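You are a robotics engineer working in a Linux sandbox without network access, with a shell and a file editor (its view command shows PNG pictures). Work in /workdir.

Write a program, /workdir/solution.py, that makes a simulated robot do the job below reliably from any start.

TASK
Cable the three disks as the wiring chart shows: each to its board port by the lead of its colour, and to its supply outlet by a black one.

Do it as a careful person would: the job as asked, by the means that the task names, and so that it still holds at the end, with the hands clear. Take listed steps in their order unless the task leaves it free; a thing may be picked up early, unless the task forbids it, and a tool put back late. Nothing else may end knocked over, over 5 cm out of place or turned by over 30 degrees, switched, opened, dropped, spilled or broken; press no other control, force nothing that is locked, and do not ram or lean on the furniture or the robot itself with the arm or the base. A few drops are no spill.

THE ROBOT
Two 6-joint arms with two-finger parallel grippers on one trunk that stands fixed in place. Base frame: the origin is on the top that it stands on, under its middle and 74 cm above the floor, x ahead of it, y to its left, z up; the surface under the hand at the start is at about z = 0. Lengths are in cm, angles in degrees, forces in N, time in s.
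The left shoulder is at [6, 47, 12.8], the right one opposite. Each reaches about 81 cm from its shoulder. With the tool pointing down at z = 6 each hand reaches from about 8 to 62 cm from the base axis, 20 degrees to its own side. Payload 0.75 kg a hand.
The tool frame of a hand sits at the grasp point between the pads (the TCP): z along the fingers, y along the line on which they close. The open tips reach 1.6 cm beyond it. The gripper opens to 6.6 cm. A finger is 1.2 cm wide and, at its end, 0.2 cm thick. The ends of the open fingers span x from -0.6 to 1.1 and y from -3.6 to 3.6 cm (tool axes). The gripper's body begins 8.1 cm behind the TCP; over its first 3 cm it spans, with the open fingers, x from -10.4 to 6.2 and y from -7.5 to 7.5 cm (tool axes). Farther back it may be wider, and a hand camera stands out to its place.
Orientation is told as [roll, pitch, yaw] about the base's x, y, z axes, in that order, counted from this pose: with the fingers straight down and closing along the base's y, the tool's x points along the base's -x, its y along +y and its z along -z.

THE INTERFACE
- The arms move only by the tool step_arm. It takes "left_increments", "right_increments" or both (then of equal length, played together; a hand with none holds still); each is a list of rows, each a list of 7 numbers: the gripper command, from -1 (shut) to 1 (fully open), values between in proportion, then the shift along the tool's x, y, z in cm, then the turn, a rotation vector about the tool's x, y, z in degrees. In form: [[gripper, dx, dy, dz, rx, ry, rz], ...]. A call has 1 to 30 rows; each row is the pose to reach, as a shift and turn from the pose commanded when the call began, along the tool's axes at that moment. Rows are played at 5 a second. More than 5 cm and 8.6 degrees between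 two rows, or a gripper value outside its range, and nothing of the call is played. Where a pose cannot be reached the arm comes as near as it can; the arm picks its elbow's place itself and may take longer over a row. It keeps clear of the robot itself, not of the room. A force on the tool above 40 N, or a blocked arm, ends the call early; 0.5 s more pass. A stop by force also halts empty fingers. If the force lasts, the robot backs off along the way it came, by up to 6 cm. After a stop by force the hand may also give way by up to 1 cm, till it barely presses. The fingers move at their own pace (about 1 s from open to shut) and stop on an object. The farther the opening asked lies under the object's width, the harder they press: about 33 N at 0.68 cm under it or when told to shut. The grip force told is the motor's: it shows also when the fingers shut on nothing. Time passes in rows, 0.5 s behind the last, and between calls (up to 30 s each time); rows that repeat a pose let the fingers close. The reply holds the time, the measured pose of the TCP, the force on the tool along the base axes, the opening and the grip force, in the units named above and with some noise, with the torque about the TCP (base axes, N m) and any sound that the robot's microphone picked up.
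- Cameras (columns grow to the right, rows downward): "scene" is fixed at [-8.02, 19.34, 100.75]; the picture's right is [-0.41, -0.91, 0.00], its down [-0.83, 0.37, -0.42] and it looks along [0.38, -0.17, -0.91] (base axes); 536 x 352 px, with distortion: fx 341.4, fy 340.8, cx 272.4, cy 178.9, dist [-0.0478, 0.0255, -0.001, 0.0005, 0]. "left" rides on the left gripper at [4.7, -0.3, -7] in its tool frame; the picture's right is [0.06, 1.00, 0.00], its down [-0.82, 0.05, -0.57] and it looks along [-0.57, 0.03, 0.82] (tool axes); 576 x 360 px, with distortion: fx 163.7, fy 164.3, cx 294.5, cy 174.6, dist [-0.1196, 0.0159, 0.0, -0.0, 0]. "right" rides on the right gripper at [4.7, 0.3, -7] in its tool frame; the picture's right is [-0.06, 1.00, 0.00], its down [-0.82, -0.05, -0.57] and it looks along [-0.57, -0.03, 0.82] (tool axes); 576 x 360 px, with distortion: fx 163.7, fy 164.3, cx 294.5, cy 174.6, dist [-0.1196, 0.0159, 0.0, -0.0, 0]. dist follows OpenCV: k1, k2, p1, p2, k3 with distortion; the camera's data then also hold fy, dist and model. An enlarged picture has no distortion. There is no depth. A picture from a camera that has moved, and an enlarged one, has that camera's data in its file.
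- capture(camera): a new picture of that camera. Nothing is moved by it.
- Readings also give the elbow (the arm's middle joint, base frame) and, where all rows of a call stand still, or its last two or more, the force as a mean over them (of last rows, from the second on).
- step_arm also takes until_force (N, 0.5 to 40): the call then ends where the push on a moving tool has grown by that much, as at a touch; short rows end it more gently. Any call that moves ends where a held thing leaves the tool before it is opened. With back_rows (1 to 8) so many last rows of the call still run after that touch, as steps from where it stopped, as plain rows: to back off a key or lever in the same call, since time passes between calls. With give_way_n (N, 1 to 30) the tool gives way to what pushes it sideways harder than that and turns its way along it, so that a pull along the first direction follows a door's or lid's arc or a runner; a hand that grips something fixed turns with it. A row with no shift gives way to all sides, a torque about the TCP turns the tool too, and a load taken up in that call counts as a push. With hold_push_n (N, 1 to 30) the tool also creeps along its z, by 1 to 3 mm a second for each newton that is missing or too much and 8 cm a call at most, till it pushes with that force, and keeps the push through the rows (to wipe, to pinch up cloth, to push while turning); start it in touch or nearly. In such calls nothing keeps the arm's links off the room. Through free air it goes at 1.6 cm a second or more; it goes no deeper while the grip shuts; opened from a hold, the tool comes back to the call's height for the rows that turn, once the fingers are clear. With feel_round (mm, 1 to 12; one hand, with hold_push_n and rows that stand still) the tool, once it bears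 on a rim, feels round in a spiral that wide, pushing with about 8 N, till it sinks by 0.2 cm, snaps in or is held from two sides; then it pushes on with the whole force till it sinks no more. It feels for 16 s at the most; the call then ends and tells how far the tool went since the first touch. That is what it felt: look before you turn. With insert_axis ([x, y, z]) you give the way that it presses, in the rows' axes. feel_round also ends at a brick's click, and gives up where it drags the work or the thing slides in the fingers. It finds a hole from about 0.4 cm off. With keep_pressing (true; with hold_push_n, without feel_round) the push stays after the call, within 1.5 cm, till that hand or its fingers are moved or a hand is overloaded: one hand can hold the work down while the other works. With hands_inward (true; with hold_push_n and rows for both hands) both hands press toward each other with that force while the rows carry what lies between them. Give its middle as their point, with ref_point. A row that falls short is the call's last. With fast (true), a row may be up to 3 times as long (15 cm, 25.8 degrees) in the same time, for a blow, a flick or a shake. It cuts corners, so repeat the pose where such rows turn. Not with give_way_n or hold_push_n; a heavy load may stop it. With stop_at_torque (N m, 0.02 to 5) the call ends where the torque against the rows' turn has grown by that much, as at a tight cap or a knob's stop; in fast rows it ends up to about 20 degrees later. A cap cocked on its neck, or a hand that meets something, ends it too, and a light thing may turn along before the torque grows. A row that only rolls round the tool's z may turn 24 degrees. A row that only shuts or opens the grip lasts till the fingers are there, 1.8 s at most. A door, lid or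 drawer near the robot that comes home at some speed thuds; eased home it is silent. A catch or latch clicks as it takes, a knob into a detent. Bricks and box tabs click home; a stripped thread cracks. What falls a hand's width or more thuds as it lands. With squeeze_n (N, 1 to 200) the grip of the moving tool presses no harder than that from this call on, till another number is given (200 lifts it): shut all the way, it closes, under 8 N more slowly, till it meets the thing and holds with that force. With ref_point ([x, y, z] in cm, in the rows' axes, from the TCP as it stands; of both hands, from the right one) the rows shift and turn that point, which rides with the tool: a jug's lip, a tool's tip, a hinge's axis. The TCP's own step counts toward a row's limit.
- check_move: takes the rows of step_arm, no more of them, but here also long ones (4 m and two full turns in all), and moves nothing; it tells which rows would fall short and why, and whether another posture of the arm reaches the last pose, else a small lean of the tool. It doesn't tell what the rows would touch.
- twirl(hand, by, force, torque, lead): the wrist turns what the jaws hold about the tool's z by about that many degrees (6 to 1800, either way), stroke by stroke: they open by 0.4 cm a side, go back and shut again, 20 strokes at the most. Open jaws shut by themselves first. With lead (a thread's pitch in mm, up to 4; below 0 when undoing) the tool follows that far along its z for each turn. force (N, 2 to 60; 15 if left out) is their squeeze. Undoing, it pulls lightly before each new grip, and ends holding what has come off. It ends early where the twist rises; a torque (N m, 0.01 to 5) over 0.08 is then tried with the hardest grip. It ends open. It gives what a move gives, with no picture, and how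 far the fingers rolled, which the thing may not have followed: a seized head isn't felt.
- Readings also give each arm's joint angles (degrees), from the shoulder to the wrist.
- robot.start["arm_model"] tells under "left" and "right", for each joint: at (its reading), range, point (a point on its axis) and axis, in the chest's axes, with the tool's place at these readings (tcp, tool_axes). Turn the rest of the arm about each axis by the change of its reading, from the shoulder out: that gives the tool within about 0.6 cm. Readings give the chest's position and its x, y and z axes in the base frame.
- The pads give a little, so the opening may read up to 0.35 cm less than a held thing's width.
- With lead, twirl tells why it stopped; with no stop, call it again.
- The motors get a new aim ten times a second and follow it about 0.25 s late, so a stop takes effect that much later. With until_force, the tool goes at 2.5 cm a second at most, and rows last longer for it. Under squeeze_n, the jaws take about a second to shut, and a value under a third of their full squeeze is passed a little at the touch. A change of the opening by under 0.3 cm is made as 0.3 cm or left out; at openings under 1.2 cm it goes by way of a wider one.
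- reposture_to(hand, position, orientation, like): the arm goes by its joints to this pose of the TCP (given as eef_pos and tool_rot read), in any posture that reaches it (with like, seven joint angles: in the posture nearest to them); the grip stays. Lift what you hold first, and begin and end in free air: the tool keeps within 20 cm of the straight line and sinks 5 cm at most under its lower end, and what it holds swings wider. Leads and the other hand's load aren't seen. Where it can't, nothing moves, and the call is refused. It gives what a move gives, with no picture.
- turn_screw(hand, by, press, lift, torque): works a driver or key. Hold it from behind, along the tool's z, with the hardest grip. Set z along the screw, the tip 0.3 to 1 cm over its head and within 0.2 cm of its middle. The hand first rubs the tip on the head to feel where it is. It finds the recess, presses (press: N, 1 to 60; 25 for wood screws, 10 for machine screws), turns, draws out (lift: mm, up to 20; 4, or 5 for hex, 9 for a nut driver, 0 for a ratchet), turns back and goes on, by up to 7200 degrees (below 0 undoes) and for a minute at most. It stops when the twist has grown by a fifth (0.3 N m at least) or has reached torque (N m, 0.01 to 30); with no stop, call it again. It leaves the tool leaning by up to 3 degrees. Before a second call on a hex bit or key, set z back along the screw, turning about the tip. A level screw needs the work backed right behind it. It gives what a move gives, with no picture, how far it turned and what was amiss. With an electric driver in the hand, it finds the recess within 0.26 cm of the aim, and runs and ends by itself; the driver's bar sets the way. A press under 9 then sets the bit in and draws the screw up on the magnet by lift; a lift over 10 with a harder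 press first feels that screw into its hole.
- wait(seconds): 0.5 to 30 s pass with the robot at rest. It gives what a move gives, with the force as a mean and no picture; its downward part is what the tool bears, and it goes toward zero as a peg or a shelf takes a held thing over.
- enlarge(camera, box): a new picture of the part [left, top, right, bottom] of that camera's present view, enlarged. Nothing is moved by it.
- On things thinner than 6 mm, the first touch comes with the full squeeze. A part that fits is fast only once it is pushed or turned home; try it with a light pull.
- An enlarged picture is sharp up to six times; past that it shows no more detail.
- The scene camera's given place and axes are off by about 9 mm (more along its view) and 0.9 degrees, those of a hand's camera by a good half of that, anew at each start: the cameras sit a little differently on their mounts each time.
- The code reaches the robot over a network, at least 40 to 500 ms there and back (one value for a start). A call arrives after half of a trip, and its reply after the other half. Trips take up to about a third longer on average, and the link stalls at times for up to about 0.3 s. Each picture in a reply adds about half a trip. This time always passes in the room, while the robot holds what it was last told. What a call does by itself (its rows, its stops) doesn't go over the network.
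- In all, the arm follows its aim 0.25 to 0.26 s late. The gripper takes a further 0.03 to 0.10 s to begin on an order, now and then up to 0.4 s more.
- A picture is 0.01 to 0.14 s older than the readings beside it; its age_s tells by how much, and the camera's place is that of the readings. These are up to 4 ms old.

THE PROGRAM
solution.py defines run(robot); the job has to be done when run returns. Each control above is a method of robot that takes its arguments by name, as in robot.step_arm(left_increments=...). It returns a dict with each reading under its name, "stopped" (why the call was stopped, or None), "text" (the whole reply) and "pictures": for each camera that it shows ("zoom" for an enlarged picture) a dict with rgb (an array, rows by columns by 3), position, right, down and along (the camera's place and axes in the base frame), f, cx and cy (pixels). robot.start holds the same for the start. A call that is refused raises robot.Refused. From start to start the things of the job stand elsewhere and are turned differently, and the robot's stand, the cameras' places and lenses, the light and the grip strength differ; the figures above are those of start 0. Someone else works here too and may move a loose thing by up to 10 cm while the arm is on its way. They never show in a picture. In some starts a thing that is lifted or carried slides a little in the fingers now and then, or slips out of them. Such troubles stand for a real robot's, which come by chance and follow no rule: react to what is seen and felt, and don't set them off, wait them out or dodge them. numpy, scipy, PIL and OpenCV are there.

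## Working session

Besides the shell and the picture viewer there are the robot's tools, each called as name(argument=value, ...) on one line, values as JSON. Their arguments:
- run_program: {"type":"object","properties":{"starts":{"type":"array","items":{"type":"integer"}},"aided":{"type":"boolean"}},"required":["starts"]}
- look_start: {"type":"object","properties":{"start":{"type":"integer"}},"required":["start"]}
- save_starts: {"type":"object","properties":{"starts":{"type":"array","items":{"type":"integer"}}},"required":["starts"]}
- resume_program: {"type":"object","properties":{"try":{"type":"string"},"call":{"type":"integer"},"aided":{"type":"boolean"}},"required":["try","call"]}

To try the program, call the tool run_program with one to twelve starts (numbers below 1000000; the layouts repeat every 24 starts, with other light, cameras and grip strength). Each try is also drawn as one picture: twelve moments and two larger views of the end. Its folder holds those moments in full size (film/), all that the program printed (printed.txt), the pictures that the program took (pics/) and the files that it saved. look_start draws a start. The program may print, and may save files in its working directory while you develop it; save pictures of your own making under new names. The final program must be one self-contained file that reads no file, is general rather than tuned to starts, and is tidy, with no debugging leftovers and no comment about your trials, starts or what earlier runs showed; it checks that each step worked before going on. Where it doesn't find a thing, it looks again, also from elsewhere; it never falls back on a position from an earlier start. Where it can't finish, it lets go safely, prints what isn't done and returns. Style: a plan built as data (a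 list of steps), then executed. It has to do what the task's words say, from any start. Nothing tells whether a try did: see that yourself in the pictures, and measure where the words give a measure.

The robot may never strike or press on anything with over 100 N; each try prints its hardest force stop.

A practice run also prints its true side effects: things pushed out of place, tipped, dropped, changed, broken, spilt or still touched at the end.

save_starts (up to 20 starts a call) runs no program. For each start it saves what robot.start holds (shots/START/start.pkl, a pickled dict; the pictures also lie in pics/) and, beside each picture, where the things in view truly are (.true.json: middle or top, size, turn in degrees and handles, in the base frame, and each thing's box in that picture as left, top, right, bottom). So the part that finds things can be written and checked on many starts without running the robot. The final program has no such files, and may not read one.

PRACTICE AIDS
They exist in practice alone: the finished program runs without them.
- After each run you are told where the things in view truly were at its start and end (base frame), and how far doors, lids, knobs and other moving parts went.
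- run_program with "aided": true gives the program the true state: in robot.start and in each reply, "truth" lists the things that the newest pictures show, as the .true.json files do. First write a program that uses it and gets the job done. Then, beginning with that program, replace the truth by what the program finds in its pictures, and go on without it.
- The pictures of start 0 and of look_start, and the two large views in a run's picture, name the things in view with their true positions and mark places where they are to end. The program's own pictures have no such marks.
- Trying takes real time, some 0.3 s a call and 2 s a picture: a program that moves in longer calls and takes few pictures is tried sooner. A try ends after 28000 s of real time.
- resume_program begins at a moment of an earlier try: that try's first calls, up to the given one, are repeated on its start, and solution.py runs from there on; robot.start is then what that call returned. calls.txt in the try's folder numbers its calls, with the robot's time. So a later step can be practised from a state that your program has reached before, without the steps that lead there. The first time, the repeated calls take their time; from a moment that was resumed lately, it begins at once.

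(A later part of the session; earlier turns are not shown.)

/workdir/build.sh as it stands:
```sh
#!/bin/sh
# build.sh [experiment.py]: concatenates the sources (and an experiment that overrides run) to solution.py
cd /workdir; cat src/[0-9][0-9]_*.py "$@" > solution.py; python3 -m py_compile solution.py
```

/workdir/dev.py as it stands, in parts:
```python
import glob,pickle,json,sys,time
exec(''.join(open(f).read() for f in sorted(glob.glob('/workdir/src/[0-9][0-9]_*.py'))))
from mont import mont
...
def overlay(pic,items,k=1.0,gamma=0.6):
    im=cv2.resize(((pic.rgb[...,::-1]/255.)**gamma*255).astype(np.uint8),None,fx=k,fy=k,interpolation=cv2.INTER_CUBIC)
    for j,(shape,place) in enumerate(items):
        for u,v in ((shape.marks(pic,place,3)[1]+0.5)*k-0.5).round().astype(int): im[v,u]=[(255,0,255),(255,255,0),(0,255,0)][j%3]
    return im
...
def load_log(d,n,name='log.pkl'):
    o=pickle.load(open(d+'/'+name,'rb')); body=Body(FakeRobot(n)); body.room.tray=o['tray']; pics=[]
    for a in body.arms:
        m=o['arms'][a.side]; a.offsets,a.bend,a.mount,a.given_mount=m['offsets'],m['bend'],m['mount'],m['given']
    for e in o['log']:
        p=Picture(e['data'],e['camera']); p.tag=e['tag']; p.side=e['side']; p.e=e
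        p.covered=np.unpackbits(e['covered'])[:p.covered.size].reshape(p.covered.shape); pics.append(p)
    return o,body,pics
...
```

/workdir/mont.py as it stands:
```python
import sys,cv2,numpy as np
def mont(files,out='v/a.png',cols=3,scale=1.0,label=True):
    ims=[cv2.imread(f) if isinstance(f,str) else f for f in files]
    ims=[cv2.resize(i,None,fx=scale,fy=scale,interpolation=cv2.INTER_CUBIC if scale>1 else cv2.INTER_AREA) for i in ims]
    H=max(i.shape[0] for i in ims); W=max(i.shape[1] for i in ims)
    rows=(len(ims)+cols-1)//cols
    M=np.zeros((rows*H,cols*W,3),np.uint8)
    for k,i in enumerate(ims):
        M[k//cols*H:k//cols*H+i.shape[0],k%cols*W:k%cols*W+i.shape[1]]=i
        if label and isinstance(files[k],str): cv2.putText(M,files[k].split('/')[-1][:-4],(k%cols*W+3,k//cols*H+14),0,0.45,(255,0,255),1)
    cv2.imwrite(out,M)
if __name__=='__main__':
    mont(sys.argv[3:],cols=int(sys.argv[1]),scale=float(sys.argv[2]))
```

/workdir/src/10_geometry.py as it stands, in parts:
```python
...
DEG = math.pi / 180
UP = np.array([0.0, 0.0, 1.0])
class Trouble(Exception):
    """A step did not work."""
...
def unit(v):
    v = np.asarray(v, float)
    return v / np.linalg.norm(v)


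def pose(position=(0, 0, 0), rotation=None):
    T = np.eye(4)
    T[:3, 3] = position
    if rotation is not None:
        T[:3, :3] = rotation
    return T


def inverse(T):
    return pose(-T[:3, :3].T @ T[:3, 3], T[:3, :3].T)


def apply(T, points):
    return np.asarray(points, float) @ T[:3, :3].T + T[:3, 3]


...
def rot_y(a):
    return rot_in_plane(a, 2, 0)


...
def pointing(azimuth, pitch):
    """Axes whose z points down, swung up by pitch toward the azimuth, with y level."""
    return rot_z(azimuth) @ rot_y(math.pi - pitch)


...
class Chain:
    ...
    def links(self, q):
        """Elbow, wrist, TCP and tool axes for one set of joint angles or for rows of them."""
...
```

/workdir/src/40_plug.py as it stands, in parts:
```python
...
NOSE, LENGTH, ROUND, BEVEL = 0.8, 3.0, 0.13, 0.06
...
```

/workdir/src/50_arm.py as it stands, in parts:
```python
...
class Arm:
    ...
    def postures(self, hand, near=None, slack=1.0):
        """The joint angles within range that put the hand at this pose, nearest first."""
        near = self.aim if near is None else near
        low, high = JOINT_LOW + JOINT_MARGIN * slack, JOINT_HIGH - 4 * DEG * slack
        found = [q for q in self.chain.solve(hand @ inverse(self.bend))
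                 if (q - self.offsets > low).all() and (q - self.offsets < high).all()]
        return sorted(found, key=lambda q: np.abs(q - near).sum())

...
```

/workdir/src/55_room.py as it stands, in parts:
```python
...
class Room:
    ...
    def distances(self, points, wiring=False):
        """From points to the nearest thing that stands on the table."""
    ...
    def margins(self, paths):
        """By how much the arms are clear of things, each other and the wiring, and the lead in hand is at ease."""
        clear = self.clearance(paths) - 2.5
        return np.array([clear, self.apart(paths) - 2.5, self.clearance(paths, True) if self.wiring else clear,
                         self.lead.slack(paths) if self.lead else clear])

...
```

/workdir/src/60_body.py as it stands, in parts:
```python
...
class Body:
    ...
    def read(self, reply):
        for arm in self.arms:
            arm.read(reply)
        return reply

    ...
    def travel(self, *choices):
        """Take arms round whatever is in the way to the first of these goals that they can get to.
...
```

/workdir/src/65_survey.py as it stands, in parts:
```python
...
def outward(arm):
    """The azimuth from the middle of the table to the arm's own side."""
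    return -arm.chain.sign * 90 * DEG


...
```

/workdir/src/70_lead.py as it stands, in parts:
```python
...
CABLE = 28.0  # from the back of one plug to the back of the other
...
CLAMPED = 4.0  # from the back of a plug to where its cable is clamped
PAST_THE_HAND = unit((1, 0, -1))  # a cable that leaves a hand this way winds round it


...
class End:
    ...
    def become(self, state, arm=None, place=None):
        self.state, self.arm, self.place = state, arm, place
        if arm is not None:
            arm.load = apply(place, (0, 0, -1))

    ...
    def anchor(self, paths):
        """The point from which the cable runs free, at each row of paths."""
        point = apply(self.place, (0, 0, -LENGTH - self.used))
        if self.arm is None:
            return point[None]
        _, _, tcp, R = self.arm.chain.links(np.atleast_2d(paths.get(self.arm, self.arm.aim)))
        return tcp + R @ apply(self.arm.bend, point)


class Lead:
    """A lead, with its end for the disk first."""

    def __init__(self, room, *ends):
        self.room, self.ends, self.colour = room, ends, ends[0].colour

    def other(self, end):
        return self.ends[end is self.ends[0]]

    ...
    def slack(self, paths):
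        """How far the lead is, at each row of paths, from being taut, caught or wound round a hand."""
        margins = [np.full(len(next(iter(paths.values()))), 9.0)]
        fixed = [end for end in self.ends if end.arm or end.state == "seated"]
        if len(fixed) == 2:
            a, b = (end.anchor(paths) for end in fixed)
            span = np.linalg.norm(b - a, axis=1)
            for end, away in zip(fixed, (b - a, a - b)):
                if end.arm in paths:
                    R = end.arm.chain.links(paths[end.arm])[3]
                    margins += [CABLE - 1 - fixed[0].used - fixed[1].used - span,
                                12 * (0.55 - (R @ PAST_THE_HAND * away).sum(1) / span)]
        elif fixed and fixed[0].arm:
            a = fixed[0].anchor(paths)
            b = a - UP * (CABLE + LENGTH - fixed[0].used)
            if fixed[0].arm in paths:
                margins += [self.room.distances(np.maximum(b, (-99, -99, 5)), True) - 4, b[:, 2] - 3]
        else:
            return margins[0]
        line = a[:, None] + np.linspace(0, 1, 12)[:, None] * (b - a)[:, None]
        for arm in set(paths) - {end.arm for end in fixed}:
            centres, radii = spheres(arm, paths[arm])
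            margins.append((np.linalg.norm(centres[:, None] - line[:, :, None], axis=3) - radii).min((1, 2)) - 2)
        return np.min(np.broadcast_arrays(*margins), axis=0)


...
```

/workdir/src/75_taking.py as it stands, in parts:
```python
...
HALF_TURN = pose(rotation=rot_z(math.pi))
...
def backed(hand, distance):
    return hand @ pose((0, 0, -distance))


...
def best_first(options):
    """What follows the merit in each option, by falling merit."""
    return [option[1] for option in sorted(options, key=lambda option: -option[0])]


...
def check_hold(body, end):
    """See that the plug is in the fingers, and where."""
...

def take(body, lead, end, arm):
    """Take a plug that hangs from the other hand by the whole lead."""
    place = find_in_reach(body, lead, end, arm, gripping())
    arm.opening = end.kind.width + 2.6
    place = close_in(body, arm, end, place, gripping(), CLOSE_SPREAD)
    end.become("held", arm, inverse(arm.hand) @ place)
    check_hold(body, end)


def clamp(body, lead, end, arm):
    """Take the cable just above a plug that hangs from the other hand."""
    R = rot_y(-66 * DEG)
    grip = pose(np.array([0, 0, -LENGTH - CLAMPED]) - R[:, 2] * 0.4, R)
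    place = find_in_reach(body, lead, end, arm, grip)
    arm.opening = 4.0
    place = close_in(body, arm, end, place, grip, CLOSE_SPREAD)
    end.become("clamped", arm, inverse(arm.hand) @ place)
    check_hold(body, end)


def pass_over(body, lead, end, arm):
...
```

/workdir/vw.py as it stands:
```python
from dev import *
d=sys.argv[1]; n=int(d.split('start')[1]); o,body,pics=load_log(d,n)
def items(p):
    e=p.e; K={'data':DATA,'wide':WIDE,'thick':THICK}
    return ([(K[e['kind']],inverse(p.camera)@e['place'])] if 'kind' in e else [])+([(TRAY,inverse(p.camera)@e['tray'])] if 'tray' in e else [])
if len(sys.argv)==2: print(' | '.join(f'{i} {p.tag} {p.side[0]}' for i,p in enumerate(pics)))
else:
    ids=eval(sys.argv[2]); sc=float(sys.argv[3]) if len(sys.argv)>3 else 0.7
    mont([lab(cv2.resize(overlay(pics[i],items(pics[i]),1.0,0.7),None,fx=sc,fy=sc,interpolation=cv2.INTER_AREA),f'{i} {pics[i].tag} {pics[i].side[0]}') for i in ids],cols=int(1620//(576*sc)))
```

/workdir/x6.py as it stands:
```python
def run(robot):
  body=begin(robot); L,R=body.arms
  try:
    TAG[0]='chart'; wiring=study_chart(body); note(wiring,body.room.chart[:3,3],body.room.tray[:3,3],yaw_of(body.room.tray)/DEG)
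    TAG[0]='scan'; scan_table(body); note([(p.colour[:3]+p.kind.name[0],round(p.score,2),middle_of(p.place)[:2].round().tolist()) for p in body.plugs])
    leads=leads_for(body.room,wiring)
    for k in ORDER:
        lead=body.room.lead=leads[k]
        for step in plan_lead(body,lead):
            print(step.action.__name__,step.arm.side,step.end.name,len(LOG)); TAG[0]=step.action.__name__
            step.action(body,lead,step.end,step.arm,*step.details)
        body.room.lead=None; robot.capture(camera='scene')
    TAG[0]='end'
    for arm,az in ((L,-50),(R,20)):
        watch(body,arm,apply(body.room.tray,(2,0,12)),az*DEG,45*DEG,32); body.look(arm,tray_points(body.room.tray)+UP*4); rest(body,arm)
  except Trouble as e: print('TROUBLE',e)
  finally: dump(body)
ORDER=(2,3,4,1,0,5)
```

run_program(starts=[0], aided=true)

```text
start 0: the program ran to its end; ended at 334 s after 138 calls; force stops 1, the hardest at 40 N; side effects: rig black3 lead a is still touched; rig black3 lead is still touched; picture: runs/021_start0/film.png
truly, at the start (base frame, cm): red data lead middle [11.9, 16.0, 0.2]; red data plug middle [11.5, 6.5, 0.4], turned 102.0 degrees; red data plug middle [16.2, 7.5, 0.4], turned 102.0 degrees; black power lead middle [15.4, -26.2, 0.3]; black power plug middle [12.4, -17.1, 0.4], turned -86.0 degrees; black power plug middle [17.2, -16.8, 0.6], turned -86.0 degrees; yellow data lead middle [33.0, 27.6, 0.2]; yellow data plug middle [27.8, 19.7, 0.4], turned 71.0 degrees; yellow data plug middle [32.3, 18.1, 0.4], turned 71.0 degrees; black power lead middle [35.9, -38.6, 0.3]; black power plug middle [30.0, -31.2, 0.4], turned -66.0 degrees; black power plug middle [34.3, -29.2, 0.6], turned -66.0 degrees; blue data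 lead middle [42.3, 29.7, 0.2]; blue data plug middle [38.9, 21.8, 0.4], turned 96.0 degrees; blue data plug middle [43.7, 21.0, 0.4], turned 71.0 degrees; black power lead middle [43.3, -35.7, 0.3]
truly, at the end (base frame, cm): red data lead middle [11.9, 16.0, 0.2]; red data plug middle [11.5, 6.5, 0.4], turned 102.0 degrees; red data plug middle [16.2, 7.5, 0.4], turned 102.0 degrees; black power lead middle [15.4, -26.2, 0.3]; black power plug middle [12.4, -17.1, 0.4], turned -86.0 degrees; black power plug middle [17.2, -16.8, 0.6], turned -86.0 degrees; yellow data lead middle [39.2, 2.9, 15.1]; yellow data plug middle [34.6, 3.1, 3.4], turned 0.0 degrees; yellow data plug middle [43.4, -3.3, 12.8], turned -179.0 degrees; black power lead middle [35.9, -38.6, 0.3]; black power plug middle [30.0, -31.2, 0.4], turned -66.0 degrees; black power plug middle [34.3, -29.2, 0.6], turned -66.0 degrees; blue data lead middle [42.3, 29.7, 0.2]; blue data plug middle [38.9, 21.8, 0.4], turned 96.0 degrees; blue data plug middle [43.7, 21.0, 0.4], turned 71.0 degrees; black power lead middle [40.7, -4.0, 18.8]
0.08  0.01  0.3  -0.54  0.14]
take right the data socket of disk 2 11
   meeting [17.26 -6.   17.  ] -90.0 [ 71.99   2.02  83.37 110.25  19.3   71.75]
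   hanging 0.64 [ 1.62 -0.22 -0.36] [ 0.08 -0.01 -1.  ] -6.29
   close in 1.0 [ 0.05 -0.01 -0.09 -0.    0.63  0.89]
   close in 0.99 [ 0.03  0.04 -0.01  0.05  1.36 -0.41]
   at grasp [-0.06  0.02  0.13  0.13 -0.11  0.36]
   hold 1.48 0.97 [ 0.03 -0.03 -0.03 -0.22 -1.3   0.31]
plug_in right the data socket of disk 2 16
   hold 1.48 1.0 [-0.01 -0.01  0.01  0.27  0.92 -0.25]
   socket 0.89 [-0.05 -0.12 -0.07  0.08  0.02 -0.04]
   err [ 0.03 -0.01 -0.99  0.08  0.27 -0.01]
   stopped in row 10 (right hand): it sank and bears again, or is held from two sides; the commanded pose is now the measured one []
   pressed [-0.27  0.17 -0.02 -1.4  -3.14 -0.97]
   stands out 0.4 0.8 [-0.14  0.02  0.01 -0.79 -3.49 -0.98]
plug_in left board port 2 19
   hold 1.48 0.92 [-0.02  0.02  0.   -0.24 -1.49  0.21]
   socket 0.65 [-0.11  0.13 -0.07  0.41  0.33  0.26]
   err [-0.02  0.06 -1.25  0.17  0.1  -0.45]
   stopped in row 10 (left hand): it sank and bears again, or is held from two sides; the commanded pose is now the measured one []
   pressed [-0.1  -0.02  0.01  1.17 -1.84 -0.16]
   stands out 0.54 0.51 [-0.06 -0.02  0.27  0.4  -1.83 -0.04]
pick right the power socket of disk 2 22
   close in 0.88 [-0.18 -0.   -0.02  0.52  0.18  0.38]
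   close in 0.84 [ 0.07  0.02 -0.03 -0.22 -0.15 -0.34]
   at grasp [ 0.06  0.16  0.04 -0.25 -0.08  0.03]
   hold 2.39 0.8 [-0.01  0.15  0.   -0.22 -0.31  0.32]
clamp left supply outlet 2 25
   meeting [13.26  6.   11.  ] 90.0 [ 78.53   0.19  96.74 146.67  20.65  33.36]
   hanging 0.22 [ 3.24 -0.05  2.83] [ 0.31 -0.31 -0.9 ] -68.21
   hanging 0.76 [ 3.13 -0.22  2.61] [ 0.24  0.02 -0.97] 12.57
   hanging 0.35 [ 3.14 -0.32  2.53] [ 0.14 -0.11 -0.98] -63.68
   close in 0.86 [-0.22  0.04  0.23 -1.14  0.24 -0.41]
   close in 0.91 [ 0.16  0.01 -0.08 -0.08  2.75 -1.68]
   close in 0.88 [-0.01 -0.01 -0.02  0.21 -0.42  1.41]
   at grasp [-0.09 -0.3  -0.02  0.23  0.3   0.09]
   hold 0.1 0.95 [ 0.06 -0.52 -0.02  1.82  1.2  -1.96]
plug_in right the power socket of disk 2 32
   hold 2.39 0.67 [ 0.01  0.01 -0.01 -0.17 -0.41  0.8 ]
   socket 0.85 [-0.03 -0.24 -0.06  0.37  0.04  0.23]
   err [ 0.03  0.7  -2.6  -2.4  -1.33  0.11]
TROUBLE the arm stopped: stopped in row 3 (right hand): the force on the tool passed its limit at 40 N (the readings are from after the stop); the commanded pose is now the measured one
```

```bash
cd /workdir && tail -8 runs/021_start0/calls.txt | cut -c1-200; python3 - <<'E'
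from dev import *
o,body,pics=load_log('runs/021_start0',0)
import glob
f=sorted(glob.glob('runs/021_start0/film/*')); print(f)
ims=[overlay(pics[i],[]) for i in (31,32,33)]+[cv2.resize(cv2.imread(x),(576,360)) for x in f[-3:]]
mont(ims,cols=3)
E
```

```text
131 314.8 s enlarge
132 323.9 s step_arm
133 327.1 s step_arm
134 329.5 s step_arm
135 329.7 s enlarge
136 330.4 s enlarge
137 332.4 s step_arm
138 333.6 s step_arm
['runs/021_start0/film/00_0s.png', 'runs/021_start0/film/01_18s.png', 'runs/021_start0/film/02_40s.png', 'runs/021_start0/film/03_65s.png', 'runs/021_start0/film/04_88s.png', 'runs/021_start0/film/05_112s.png', 'runs/021_start0/film/06_135s.png', 'runs/021_start0/film/07_165s.png', 'runs/021_start0/film/08_203s.png', 'runs/021_start0/film/09_246s.png', 'runs/021_start0/film/10_296s.png', 'runs/021_start0/film/11_334s.png']
```

View /workdir/v/a.png

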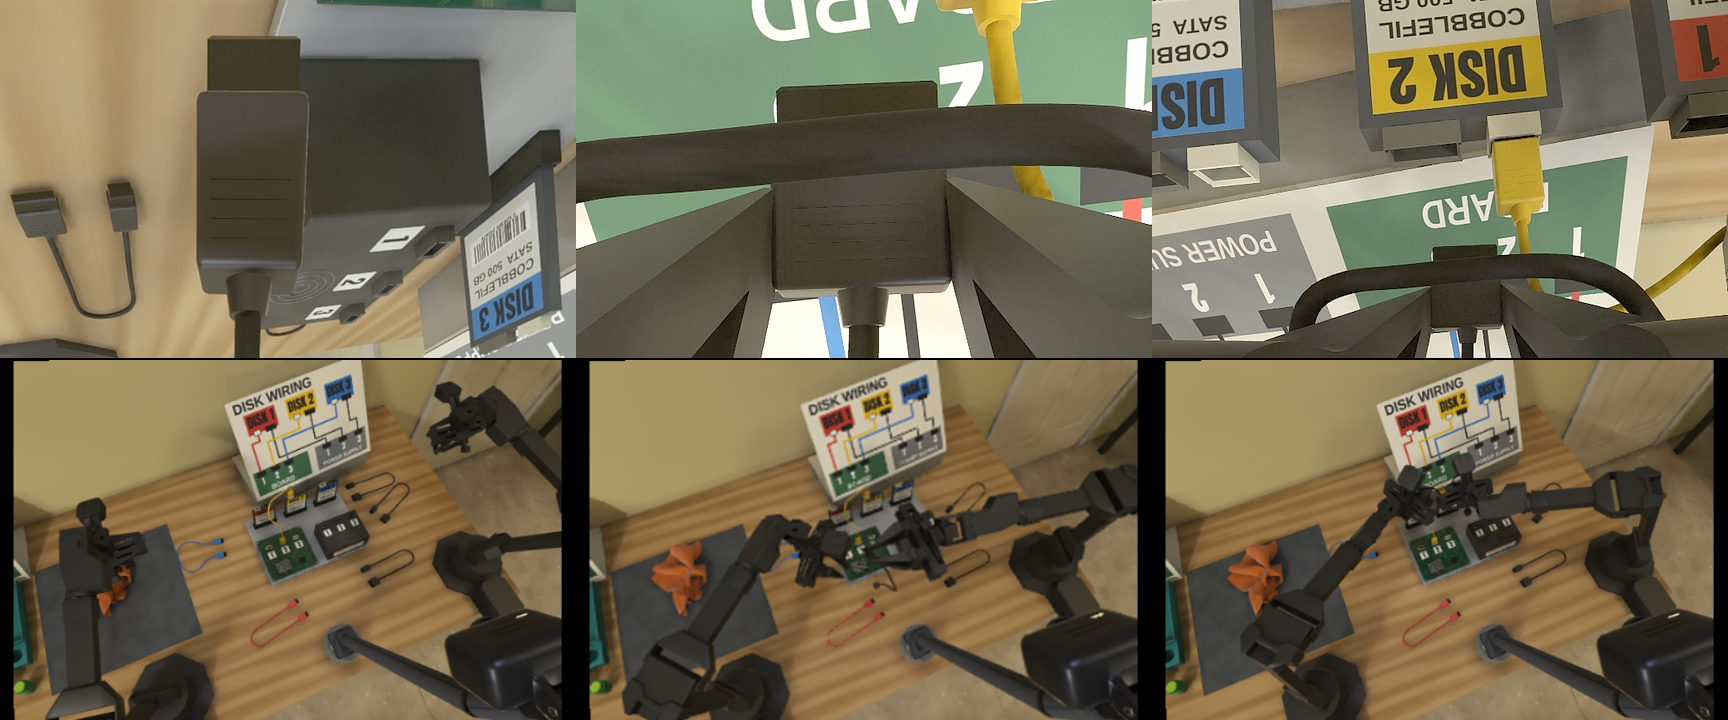

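```bash
cd /workdir && cat > ed.py <<'E'
def sub(f,a,b):
    f='/workdir/src/'+f+'.py' if not f.endswith('.py') else f
    s=open(f).read(); assert s.count(a)>=1,(f,a); open(f,'w').write(s.replace(a,b))
def cut(f,a,b,new):
    f='/workdir/src/'+f+'.py' if not f.endswith('.py') else f
    s=open(f).read(); i=s.index(a); j=s.index(b,i+1) if b else len(s); open(f,'w').write(s[:i]+new+s[j:])
E
python3 - <<'E'
from ed import *
sub('70_lead','PAST_THE_HAND = unit((1, 0, -1))  # a cable that leaves a hand this way winds round it\n',
 '# A cable that is led through these directions, on the side of the plug\'s nose, winds round the fingers.\nWINDING = rot_y(np.arange(62, 180, 20) * DEG)[:, :, 2]\n')
sub('70_lead','''        return tcp + R @ apply(self.arm.bend, point)
''','''        return tcp + R @ apply(self.arm.bend, point)

    def unwound(self, paths, target):
        """How far the cable, led to target, is from winding round the fingers at each row of paths."""
        _, _, tcp, R = self.arm.chain.links(paths[self.arm])
        away = np.einsum("ri,rij->rj", target - tcp, R) * (np.sign(self.place[0, 2]), 1, 1)
        return (np.arccos((away @ WINDING.T).max(1) / np.linalg.norm(away, axis=1)) / DEG - 32) / 5
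''')
cut('70_lead','            span = np.linalg.norm(b - a','        else:\n            return margins[0]','''            for end, target in zip(fixed, (b, a)):
                if end.arm in paths:
                    margins += [CABLE - 1 - fixed[0].used - fixed[1].used - np.linalg.norm(b - a, axis=1),
                                end.unwound(paths, target)]
        elif fixed and fixed[0].arm:
            a = fixed[0].anchor(paths)
            b = a - UP * (CABLE + LENGTH - fixed[0].used)
            if fixed[0].arm in paths:
                margins += [self.room.distances(np.maximum(b, (-99, -99, 5)), True) - 4, b[:, 2] - 3,
                            fixed[0].unwound(paths, b)]
''')
sub('75_taking','''def take(body''','''def turn_over(body, lead, end, arm):
    """Turn a plug from nose up to nose down, pointing at the other hand so that no cable winds round the fingers."""
    target, found = lead.other(end).anchor({})[0], []
    for pitch, turn, distance in itertools.product((50, 65, 35), (0, -20, 20, -40, 40), (12, 10)):
        hand = backed(pose(target, pointing(turn * DEG - outward(arm), pitch * DEG)), distance)
        for before in arm.postures(hand @ HALF_TURN)[:1]:
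            for after in arm.postures(hand, before):
                margin = body.room.margins({arm: np.linspace(before, after, 9)}).min()
                found.append((min(margin, 1) - abs(turn) / 60 - np.abs(after).sum() / 9, (before, after)))
    if not found:
        raise Trouble(f"the {arm.side} arm can't turn its plug over")
    for angles in best_first(found)[0]:
        body.travel({arm: angles})


def take(body''')
sub('75_taking','''    end.become("held", arm, inverse(arm.hand) @ place)
    check_hold(body, end)
''','''    end.become("held", arm, inverse(arm.hand) @ place)
    check_hold(body, end)
    turn_over(body, lead, lead.other(end), body.other(arm))
''')
sub('75_taking','''    end.become("clamped", arm, inverse(arm.hand) @ place)
    check_hold(body, end)
''','''    end.become("clamped", arm, inverse(arm.hand) @ place)
    check_hold(body, end)
    turn_over(body, lead, lead.other(end), body.other(arm))
''')
E
export OMP_NUM_THREADS=1; python3 sim.py "(5,12)" d
```

```text
   way True 4.2 [('left', array([ 12., -22., 105.,   0.,  88.,  12.]), array([131.,  14.,  76., -26., 118., 135.]))]
[[10.1 10.2 10.2 10.2 10.2 10.1  5.9 -0.6  1.5]
 [20.6 18.1 13.7  7.4  0.1 -7.7 -6.2 -4.   1.6]
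 [12.6 12.7 12.7 12.7 12.1 12.1  8.4  1.9  4. ]
 [ 9.   9.   9.   9.   9.   5.3 -1.3 -1.3  3.1]]
   way True 3.5 [('left', array([  71.,   -7.,  128., -113.,   16.,  120.]), array([  67.,    8.,   96., -118.,  -23.,  110.]))]
[[ 1.6  2.6  3.6  4.7  5.8  6.8  7.9  8.8  9.6]
 [38.4 36.1 34.  32.1 30.3 28.7 27.2 25.8 24.7]
 [ 1.  -0.6 -1.5 -1.3  0.4  1.   0.8  1.5  2.2]
 [ 2.2  3.4  4.2  4.5  4.4  3.9  3.2  2.3  1.3]]
   way True 7.1 [('left', array([ 12., -22., 105.,   0.,  88.,  12.]), array([131.,  14.,  76., -26., 118., 135.]))]
[[10.1 10.2 10.2 10.2 10.2 10.1  5.9 -0.6  1.5]
 [20.6 18.  13.7  7.4  0.1 -7.6 -6.2 -4.   1.9]
 [12.6 12.7 12.7 12.7 12.1 12.1  8.4  1.9  4. ]
 [ 9.   9.   9.   9.   9.   5.3 -1.3 -1.3  3.1]]
5 [23.01 -6.41] 46s rows 2092
   yel2: pick-l0 take-r1 plug-l0 plug-r1
   bla2: pick-r0 clam-l1[6s] plug-r0 pass-r1[5s] plug-r1
   blu3: pick-l1 take-r0 plug-r0 plug-l1
   bla1: pick-r1 take-l0[9s] plug-l0 plug-r1
   red1: pick-l0 take-r1 plug-l0 plug-r1
   bla3: !!there is no way to fit the black lead @plan_lead
   way True 10.2 [('left', array([ 70.,  15., 110., -91.,  44., 117.]), array([  55.,   19.,   81., -118.,  -36.,  107.]))]
[[ 0.8  1.6  2.2  3.   4.3  5.8  7.3  8.7  9.4]
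 [34.4 32.1 30.1 28.6 27.  24.9 23.6 23.  23.1]
 [ 0.1 -2.5 -2.  -2.2 -1.6 -0.4 -0.3  1.   2.2]
 [ 3.1  6.2  8.2  7.9  6.3  5.4  4.2  2.6  1.3]]
12 [33.52 -6.96] 32s rows 1707
   yel2: pick-l1 take-r0 plug-r0 plug-l1
   bla2: pick-r0 clam-l1 plug-r0 pass-r1[11s] plug-r1
   blu3: pick-l1 take-r0 plug-r0 plug-l1
   bla1: pick-r1 take-l0 plug-l0 plug-r1
   red1: pick-l0 take-r1 plug-l0 plug-r1
   bla3: !!there is no way to fit the black lead @plan_lead
```

```bash
cd /workdir && ./build.sh xlib.py x6.py
```

```text
(no output)
```

run_program(starts=[0,5], aided=true)

```text
start 0: the program ran to its end; ended at 437 s after 173 calls; force stops 0; side effects: rig black3 lead a is still touched; rig black3 lead is still touched; picture: runs/022_start0/film.png
truly, at the start (base frame, cm): red data lead middle [11.9, 16.0, 0.2]; red data plug middle [11.5, 6.5, 0.4], turned 102.0 degrees; red data plug middle [16.2, 7.5, 0.4], turned 102.0 degrees; black power lead middle [15.4, -26.2, 0.3]; black power plug middle [12.4, -17.1, 0.4], turned -86.0 degrees; black power plug middle [17.2, -16.8, 0.6], turned -86.0 degrees; yellow data lead middle [33.0, 27.6, 0.2]; yellow data plug middle [27.8, 19.7, 0.4], turned 71.0 degrees; yellow data plug middle [32.3, 18.1, 0.4], turned 71.0 degrees; black power lead middle [35.9, -38.6, 0.3]; black power plug middle [30.0, -31.2, 0.4], turned -66.0 degrees; black power plug middle [34.3, -29.2, 0.6], turned -66.0 degrees; blue data lead middle [42.3, 29.7, 0.2]; blue data plug middle [38.9, 21.8, 0.4], turned 96.0 degrees; blue data plug middle [43.7, 21.0, 0.4], turned 71.0 degrees; black power lead middle [43.3, -35.7, 0.3]
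truly, at the end (base frame, cm): red data lead middle [11.9, 16.0, 0.2]; red data plug middle [11.5, 6.5, 0.4], turned 102.0 degrees; red data plug middle [16.2, 7.5, 0.4], turned 102.0 degrees; black power lead middle [15.4, -26.2, 0.3]; black power plug middle [12.4, -17.1, 0.4], turned -86.0 degrees; black power plug middle [17.2, -16.8, 0.6], turned -86.0 degrees; yellow data lead middle [40.3, 8.1, 7.1]; yellow data plug middle [34.6, 3.1, 3.4], turned 1.0 degrees; yellow data plug middle [47.4, 2.7, 0.9], turned 175.0 degrees; black power lead middle [35.9, -38.6, 0.3]; black power plug middle [30.0, -31.2, 0.4], turned -66.0 degrees; black power plug middle [34.3, -29.2, 0.6], turned -66.0 degrees; blue data lead middle [42.3, 29.7, 0.2]; blue data plug middle [38.9, 21.8, 0.4], turned 96.0 degrees; blue data plug middle [43.7, 21.0, 0.4], turned 71.0 degrees; black power lead middle [43.7, 1.9, 19.1]
 (left hand): it sank and bears again, or is held from two sides; the commanded pose is now the measured one []
   pressed [-0.08 -0.05  0.05  1.06 -1.89 -0.21]
   stands out 0.59 0.47 [-0.07 -0.02  0.28  0.3  -1.65  0.02]
pick right the power socket of disk 2 24
   close in 0.84 [-0.15  0.01 -0.06  0.33 -0.13  0.07]
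   close in 0.85 [ 0.03 -0.   -0.01 -0.    0.19  0.03]
   at grasp [-0.04 -0.01 -0.07  0.15  0.15  0.11]
   hold 2.39 0.81 [ 0.    0.16  0.03 -0.2  -0.19  0.26]
clamp left supply outlet 2 27
   meeting [13.26 12.   11.  ] 90.0 [ 80.15  11.33  82.7  146.35  17.46  34.17]
   hanging 0.41 [ 3.45 -0.41  2.46] [ 0.27 -0.11 -0.96] 10.21
   close in 0.89 [-0.34 -0.52 -0.4  -0.36  1.31  0.24]
   close in 0.9 [ 0.31  0.54  0.42 -0.17  0.54 -1.05]
   close in 0.89 [ 0.03  0.   -0.01 -0.    0.86 -0.39]
   close in 0.94 [ 0.27 -0.03 -0.12 -0.35  2.74 -1.2 ]
   at grasp [-0.1   0.12  0.13 -0.31 -0.1   0.18]
   hold 0.18 0.85 [ 0.07 -0.1  -0.14  1.51  0.33  0.43]
plug_in right the power socket of disk 2 34
   hold 2.39 0.84 [ 0.    0.03  0.   -0.67 -0.22  0.41]
   socket 0.89 [-0.03 -0.09 -0.04  0.12  0.05 -0.04]
   err [ 0.11 -0.1  -1.04  0.09 -0.14  0.07]
   err [ 0.12 -0.1  -1.02  0.14  0.27 -0.01]
   err [ 0.03  0.02 -1.17 -0.07  0.18 -0.02]
   stopped in row 10 (right hand): it sank and bears again, or is held from two sides; the commanded pose is now the measured one []
   pressed [-0.53  0.12 -0.51 -1.48 -6.3  -1.4 ]
   stands out 0.74 0.76 [-0.35  0.03 -0.55 -0.36 -8.04 -1.39]
   hold 2.39 0.86 [ 0.35 -0.07 -0.07  1.67  2.68 -0.39]
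   socket 0.89 [-0.01 -0.1  -0.06  0.12  0.03 -0.03]
   err [-0.1   0.53 -1.63 -0.64 -0.23 -0.8 ]
   err [-0.   -0.11 -1.13  0.15  0.02  0.4 ]
   err [-0.   -0.04 -0.95  0.03 -0.16 -0.09]
   stopped in row 10 (right hand): it sank and bears again, or is held from two sides; the commanded pose is now the measured one []
   pressed [-0.51  0.06 -0.25 -0.93 -4.1  -0.84]
   stands out 0.41 0.72 [-0.34  0.06 -0.37 -3.26 -4.26 -0.77]
   hold 2.39 0.84 [ 0.18  0.06 -0.12 -1.37  2.06  0.51]
   socket 0.85 [-0.05 -0.08 -0.06  0.18  0.1   0.04]
   err [ 0.08  0.33 -2.45 -1.49 -0.49 -0.17]
   err [-0.02  0.02 -1.14  0.02 -0.13 -0.32]
   stopped in row 10 (right hand): it sank and bears again, or is held from two sides; the commanded pose is now the measured one []
   pressed [-0.82  0.1  -0.13 -0.2  -5.5  -0.98]
   stands out 0.75 0.72 [-1.03  0.14 -0.39 -0.34 -6.47 -0.9 ]
TROUBLE the plug doesn't go into the power socket of disk 2

start 5: the program ran to its end; ended at 328 s after 136 calls; force stops 0; side effects: rig black1 lead a is still touched; picture: runs/022_start5/film.png
truly, at the start (base frame, cm): red data lead middle [-5.4, 18.4, 0.2]; red data plug middle [-2.2, 9.4, 0.4], turned 124.0 degrees; red data plug middle [1.8, 12.1, 0.4], turned 124.0 degrees; black power lead middle [-1.9, -29.0, 0.3]; black power plug middle [0.9, -19.9, 0.4], turned -121.0 degrees; yellow data lead middle [23.4, 28.5, 0.2]; yellow data plug middle [20.5, 19.8, 0.4], turned 95.0 degrees; yellow data plug middle [25.3, 19.1, 0.4], turned 81.0 degrees; black power lead middle [20.5, -39.4, 0.3]; black power plug middle [19.8, -29.9, 0.4], turned -100.0 degrees; black power plug middle [24.5, -30.8, 0.6], turned -100.0 degrees; blue data lead middle [31.5, 27.1, 0.2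]; blue data plug middle [29.8, 17.7, 0.4], turned 94.0 degrees; blue data plug middle [34.6, 18.1, 0.4], turned 94.0 degrees; black power lead middle [33.1, -36.6, 0.3]; black power plug middle [32.1, -27.2, 0.4], turned -98.0 degrees
truly, at the end (base frame, cm): red data lead middle [-5.4, 18.4, 0.2]; red data plug middle [-2.2, 9.4, 0.4], turned 124.0 degrees; red data plug middle [1.8, 12.1, 0.4], turned 124.0 degrees; black power lead middle [-2.7, 16.6, 29.1]; black power plug middle [-4.4, 20.0, 44.7], turned 129.0 degrees; black power plug middle [0.3, 18.7, 13.4], turned 144.0 degrees; yellow data lead middle [28.8, -2.5, 12.5]; yellow data plug middle [31.1, -3.9, 12.8], turned 6.0 degrees; yellow data plug middle [21.8, 1.7, 3.4], turned -176.0 degrees; black power lead middle [20.5, -39.4, 0.3]; black power plug middle [24.5, -30.8, 0.6], turned -100.0 degrees; blue data lead middle [31.5, 27.1, 0.2]; blue data plug middle [29.8, 17.7, 0.4], turned 94.0 degrees; blue data plug middle [34.6, 18.1, 0.4], turned 94.0 degrees; black power lead middle [33.1, -36.6, 0.3]; black power plug middle [32.1, -27.2, 0.4], turned -98.0 degrees
ud', 0.77, [35.0, 18.0]), ('blaw', 0.86, [21.0, -30.0]), ('blat', 0.84, [6.0, -22.0]), ('blaw', 0.82, [2.0, -20.0]), ('blat', 0.81, [25.0, -31.0]), ('blaw', 0.85, [33.0, -27.0]), ('blat', 0.83, [37.0, -28.0])]
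pick left the data socket of disk 2 7
   close in 0.99 [-0.03  0.12  0.03  0.01 -0.81  0.4 ]
   close in 0.98 [-0.01 -0.03 -0.03 -0.02 -0.94 -0.04]
   at grasp [-0.11  0.14 -0.06  0.21 -0.16 -0.36]
   hold 1.47 0.97 [-0.01  0.08  0.04  0.41 -1.4  -0.05]
take right board port 2 10
   meeting [ -1.84 -12.    11.  ] -90.0 [100.62  12.03  82.13  34.03 -18.48 145.11]
   hanging 0.57 [ 0.21 -0.14 -0.77] [ 0.09 -0.02 -1.  ] -1.44
   close in 0.95 [ 0.07  0.02 -0.09  0.27 -1.41 -0.51]
   close in 0.95 [-0.05 -0.02  0.02  0.07 -1.48  1.17]
   at grasp [-0.05 -0.02 -0.04  0.08 -0.24  0.19]
   hold 1.47 0.91 [-0.01 -0.03 -0.    0.1  -2.   -0.34]
plug_in left the data socket of disk 2 15
   hold 1.47 0.79 [-0.03 -0.    0.02  0.15  2.64  0.13]
   socket 0.91 [ 0.03  0.08 -0.11 -0.25 -0.01 -0.21]
   err [-0.08 -0.07 -1.19 -0.08  0.03  0.23]
   err [ 0.01  0.11 -0.82 -0.39  0.11  0.1 ]
   err [ 0.08  0.17 -0.96 -0.18 -0.07 -0.38]
   stopped in row 10 (left hand): it sank and bears again, or is held from two sides; the commanded pose is now the measured one []
   pressed [-0.09 -0.05 -0.08  2.62 -3.12 -1.05]
   stands out 0.5 0.91 [ 0.02 -0.03  0.08  2.29 -0.49 -1.04]
plug_in right board port 2 18
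   hold 1.47 1.0 [-0.01 -0.    0.01  0.23  0.93  0.01]
   socket 0.77 [-0.1   0.08 -0.21 -0.01  0.53 -0.  ]
   err [ 0.05 -0.02 -1.37 -0.17  0.13  0.  ]
   stopped in row 10 (right hand): it sank and bears again, or is held from two sides; the commanded pose is now the measured one []
   pressed [-0.01  0.01 -0.   -1.   -1.75 -0.11]
   stands out 0.43 0.47 [-0.05  0.02  0.1  -0.7  -1.71 -0.08]
pick right the power socket of disk 2 21
   close in 0.92 [-0.08 -0.01  0.03 -0.37 -0.62  0.42]
   close in 0.76 [ 0.04  0.01 -0.04 -0.31  0.05 -0.34]
   at grasp [-0.08  0.1  -0.04 -0.2  -0.   -0.1 ]
   hold 2.37 0.85 [-0.27 -0.01  0.16  0.41 -0.37  0.51]
clamp left supply outlet 2 24
   meeting [-1.84 18.   11.  ] 130.0 [ 85.95  33.16  48.43 -83.56 -42.59 -88.89]
   hanging 0.36 [2.5  0.32 2.48] [ 0.4   0.1  -0.91] -56.82
   hanging 0.31 [2.81 0.56 2.54] [ 0.21  0.18 -0.96] 68.76
   hanging 0.24 [2.88 0.81 2.27] [ 0.21 -0.36 -0.91] 64.61
   close in 0.41 [-0.05 -0.2  -0.24  4.22  0.28 -1.44]
   close in 0.35 [-0.05 -0.    0.03  0.25  0.02  0.7 ]
TROUBLE the plug isn't where it was
```

```bash
cd /workdir; ls -l --time-style=full-iso runs/022_start0 runs/022_start5 | head -20; python3 vw.py runs/022_start0 "[20,23]+list(range(33,43))" 0.7
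```

```text
runs/022_start0:
total 28624
-rw-r--r-- 1 agent agent     3405 1970-01-01 00:00:00.000000000 +0000 calls.txt
drwxr-xr-x 2 agent agent     4096 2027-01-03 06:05:25.450697984 +0000 film
-rw-r--r-- 1 agent agent  1445829 1970-01-01 00:00:00.000000000 +0000 film.png
-rw-r--r-- 1 agent agent 27751442 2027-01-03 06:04:39.522700046 +0000 log.pkl
drwxr-xr-x 2 agent agent     4096 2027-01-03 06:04:33.795906191 +0000 pics
-rw-r--r-- 1 agent agent     4860 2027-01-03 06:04:39.496348589 +0000 printed.txt
-rw-r--r-- 1 agent agent    89466 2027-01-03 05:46:06.882197970 +0000 solution.py

runs/022_start5:
total 19776
-rw-r--r-- 1 agent agent     2640 1970-01-01 00:00:00.000000000 +0000 calls.txt
drwxr-xr-x 2 agent agent     4096 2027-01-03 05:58:34.366716445 +0000 film
-rw-r--r-- 1 agent agent  1421520 1970-01-01 00:00:00.000000000 +0000 film.png
-rw-r--r-- 1 agent agent 18715564 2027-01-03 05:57:59.874717994 +0000 log.pkl
drwxr-xr-x 2 agent agent     4096 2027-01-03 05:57:59.691675246 +0000 pics
-rw-r--r-- 1 agent agent     2766 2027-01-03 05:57:59.862717995 +0000 printed.txt
-rw-r--r-- 1 agent agent    89466 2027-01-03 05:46:07.157698026 +0000 solution.py
```

View /workdir/v/a.png

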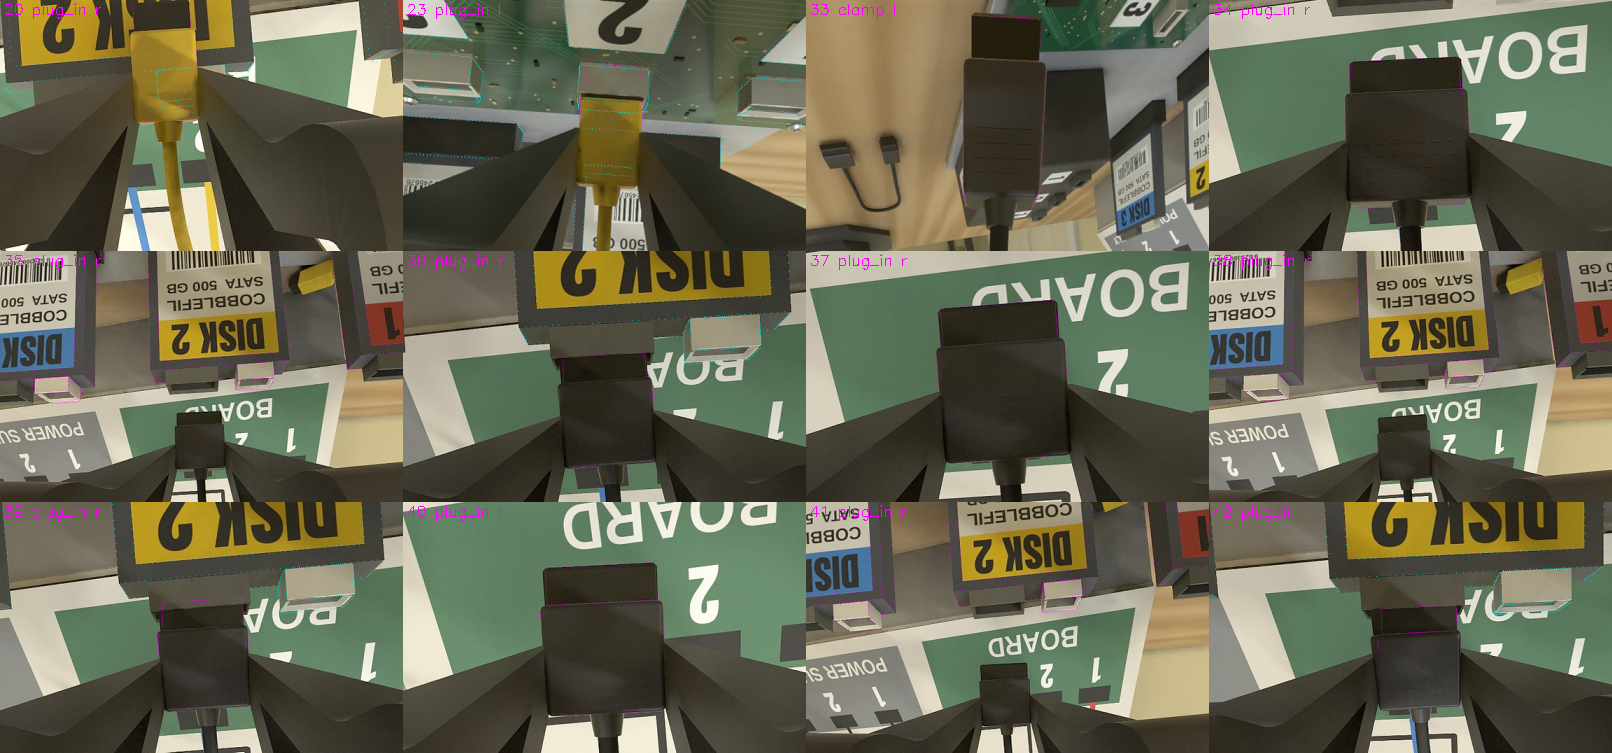

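```bash
cd /workdir && sed -n 1,32p runs/022_start0/printed.txt | cut -c1-150; cat runs/022_start0/calls.txt | awk 'NR>155' | tr '\n' ';'; python3 vw.py runs/022_start5 "range(24,31)" 0.7
```

```text
   {1: ('red', 1, 1), 2: ('yellow', 2, 2), 3: ('blue', 3, 3)} [ 50.24 -15.41   0.11] [34.26 -5.05  0.03] 0.42
   [('redd', 0.6, [11.0, 7.0]), ('redd', 0.82, [16.0, 8.0]), ('yeld', 0.83, [32.0, 18.0]), ('yeld', 0.78, [27.0, 20.0]), ('blud', 0.79, [43.0, 21.0]),
pick left board port 2 7
   close in 0.94 [-0.    0.   -0.23 -0.01 -0.04  0.11]
   close in 1.0 [-0.03  0.   -0.04 -0.01 -0.7   0.02]
   at grasp [-0.    0.03  0.01  0.    0.39  0.01]
   hold 1.48 0.98 [-0.04  0.05 -0.    0.28 -1.01  0.12]
take right the data socket of disk 2 10
   meeting [17.26 -6.   17.  ] -90.0 [ 71.94   2.2   83.59 112.45  19.83  69.89]
   hanging 0.67 [ 1.59 -0.23 -0.48] [ 0.09 -0.01 -1.  ] -6.07
   close in 1.0 [ 0.13  0.01 -0.16 -0.17  0.88  0.88]
   close in 1.0 [ 0.01  0.04 -0.01  0.09  1.03 -0.4 ]
   at grasp [-0.15  0.07  0.08 -0.05 -0.27  0.33]
   hold 1.48 1.0 [-0.03  0.21 -0.02 -0.53 -1.15  0.2 ]
plug_in right the data socket of disk 2 15
   hold 1.48 1.0 [ 0.01 -0.01 -0.01  0.59 -1.33 -0.12]
   socket 0.89 [-0.04 -0.11 -0.07  0.09  0.04 -0.02]
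   err [ 0.07  0.12 -1.2  -0.03  0.32 -0.09]
   err [-0.05 -0.14 -0.98  0.14 -0.2   0.38]
   err [ 0.04 -0.   -0.89  0.04  0.12 -0.06]
   stopped in row 10 (right hand): it sank and bears again, or is held from two sides; the commanded pose is now the measured one []
   pressed [-0.42  0.1  -0.19 -1.21 -0.39 -0.81]
   stands out 0.44 0.84 [-0.18  0.01 -0.29 -0.63 -0.67 -0.78]
   hold 1.48 0.9 [ 0.24  0.01 -0.32 -0.18  1.98  0.68]
   socket 0.53 [ 0.49 -0.12 -0.31 -0.1  -2.15 -0.14]
   err [-0.66  0.39 -3.69 -1.75 -2.17 -0.62]
   err [-0.09 -0.16 -1.91 -0.69 -0.42  0.16]
   err [ 0.07 -0.11 -0.87  0.17  0.16  0.11]
   stopped in row 10 (right hand): it sank and bears again, or is held from two sides; the commanded pose is now the measured one []
   pressed [ 0.67 -0.61  1.45 -1.32 -2.39  1.07]
   stands out 0.9 0.53 [ 0.85 -0.63  1.63 -0.89 -2.6   1.07]
plug_in left board port 2 21
156 397.9 s step_arm;157 399.5 s step_arm;158 399.8 s enlarge;159 400.5 s enlarge;160 402.1 s step_arm;161 403.3 s step_arm;162 404.4 s step_arm;163 415.0 s step_arm;164 415.3 s enlarge;165 417.1 s step_arm;166 418.5 s step_arm;167 418.8 s enlarge;168 419.4 s enlarge;169 421.2 s step_arm;170 422.6 s step_arm;171 434.6 s step_arm;172 434.9 s enlarge;173 436.7 s step_arm;Traceback (most recent call last):
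  File "/workdir/vw.py", line 9, in <module>
    mont([lab(cv2.resize(overlay(pics[i],items(pics[i]),1.0,0.7),None,fx=sc,fy=sc,interpolation=cv2.INTER_AREA),f'{i} {pics[i].tag} {pics[i].side[0]}') for i in ids],cols=int(1620//(576*sc)))
                                 ~~~~^^^
IndexError: list index out of range
```

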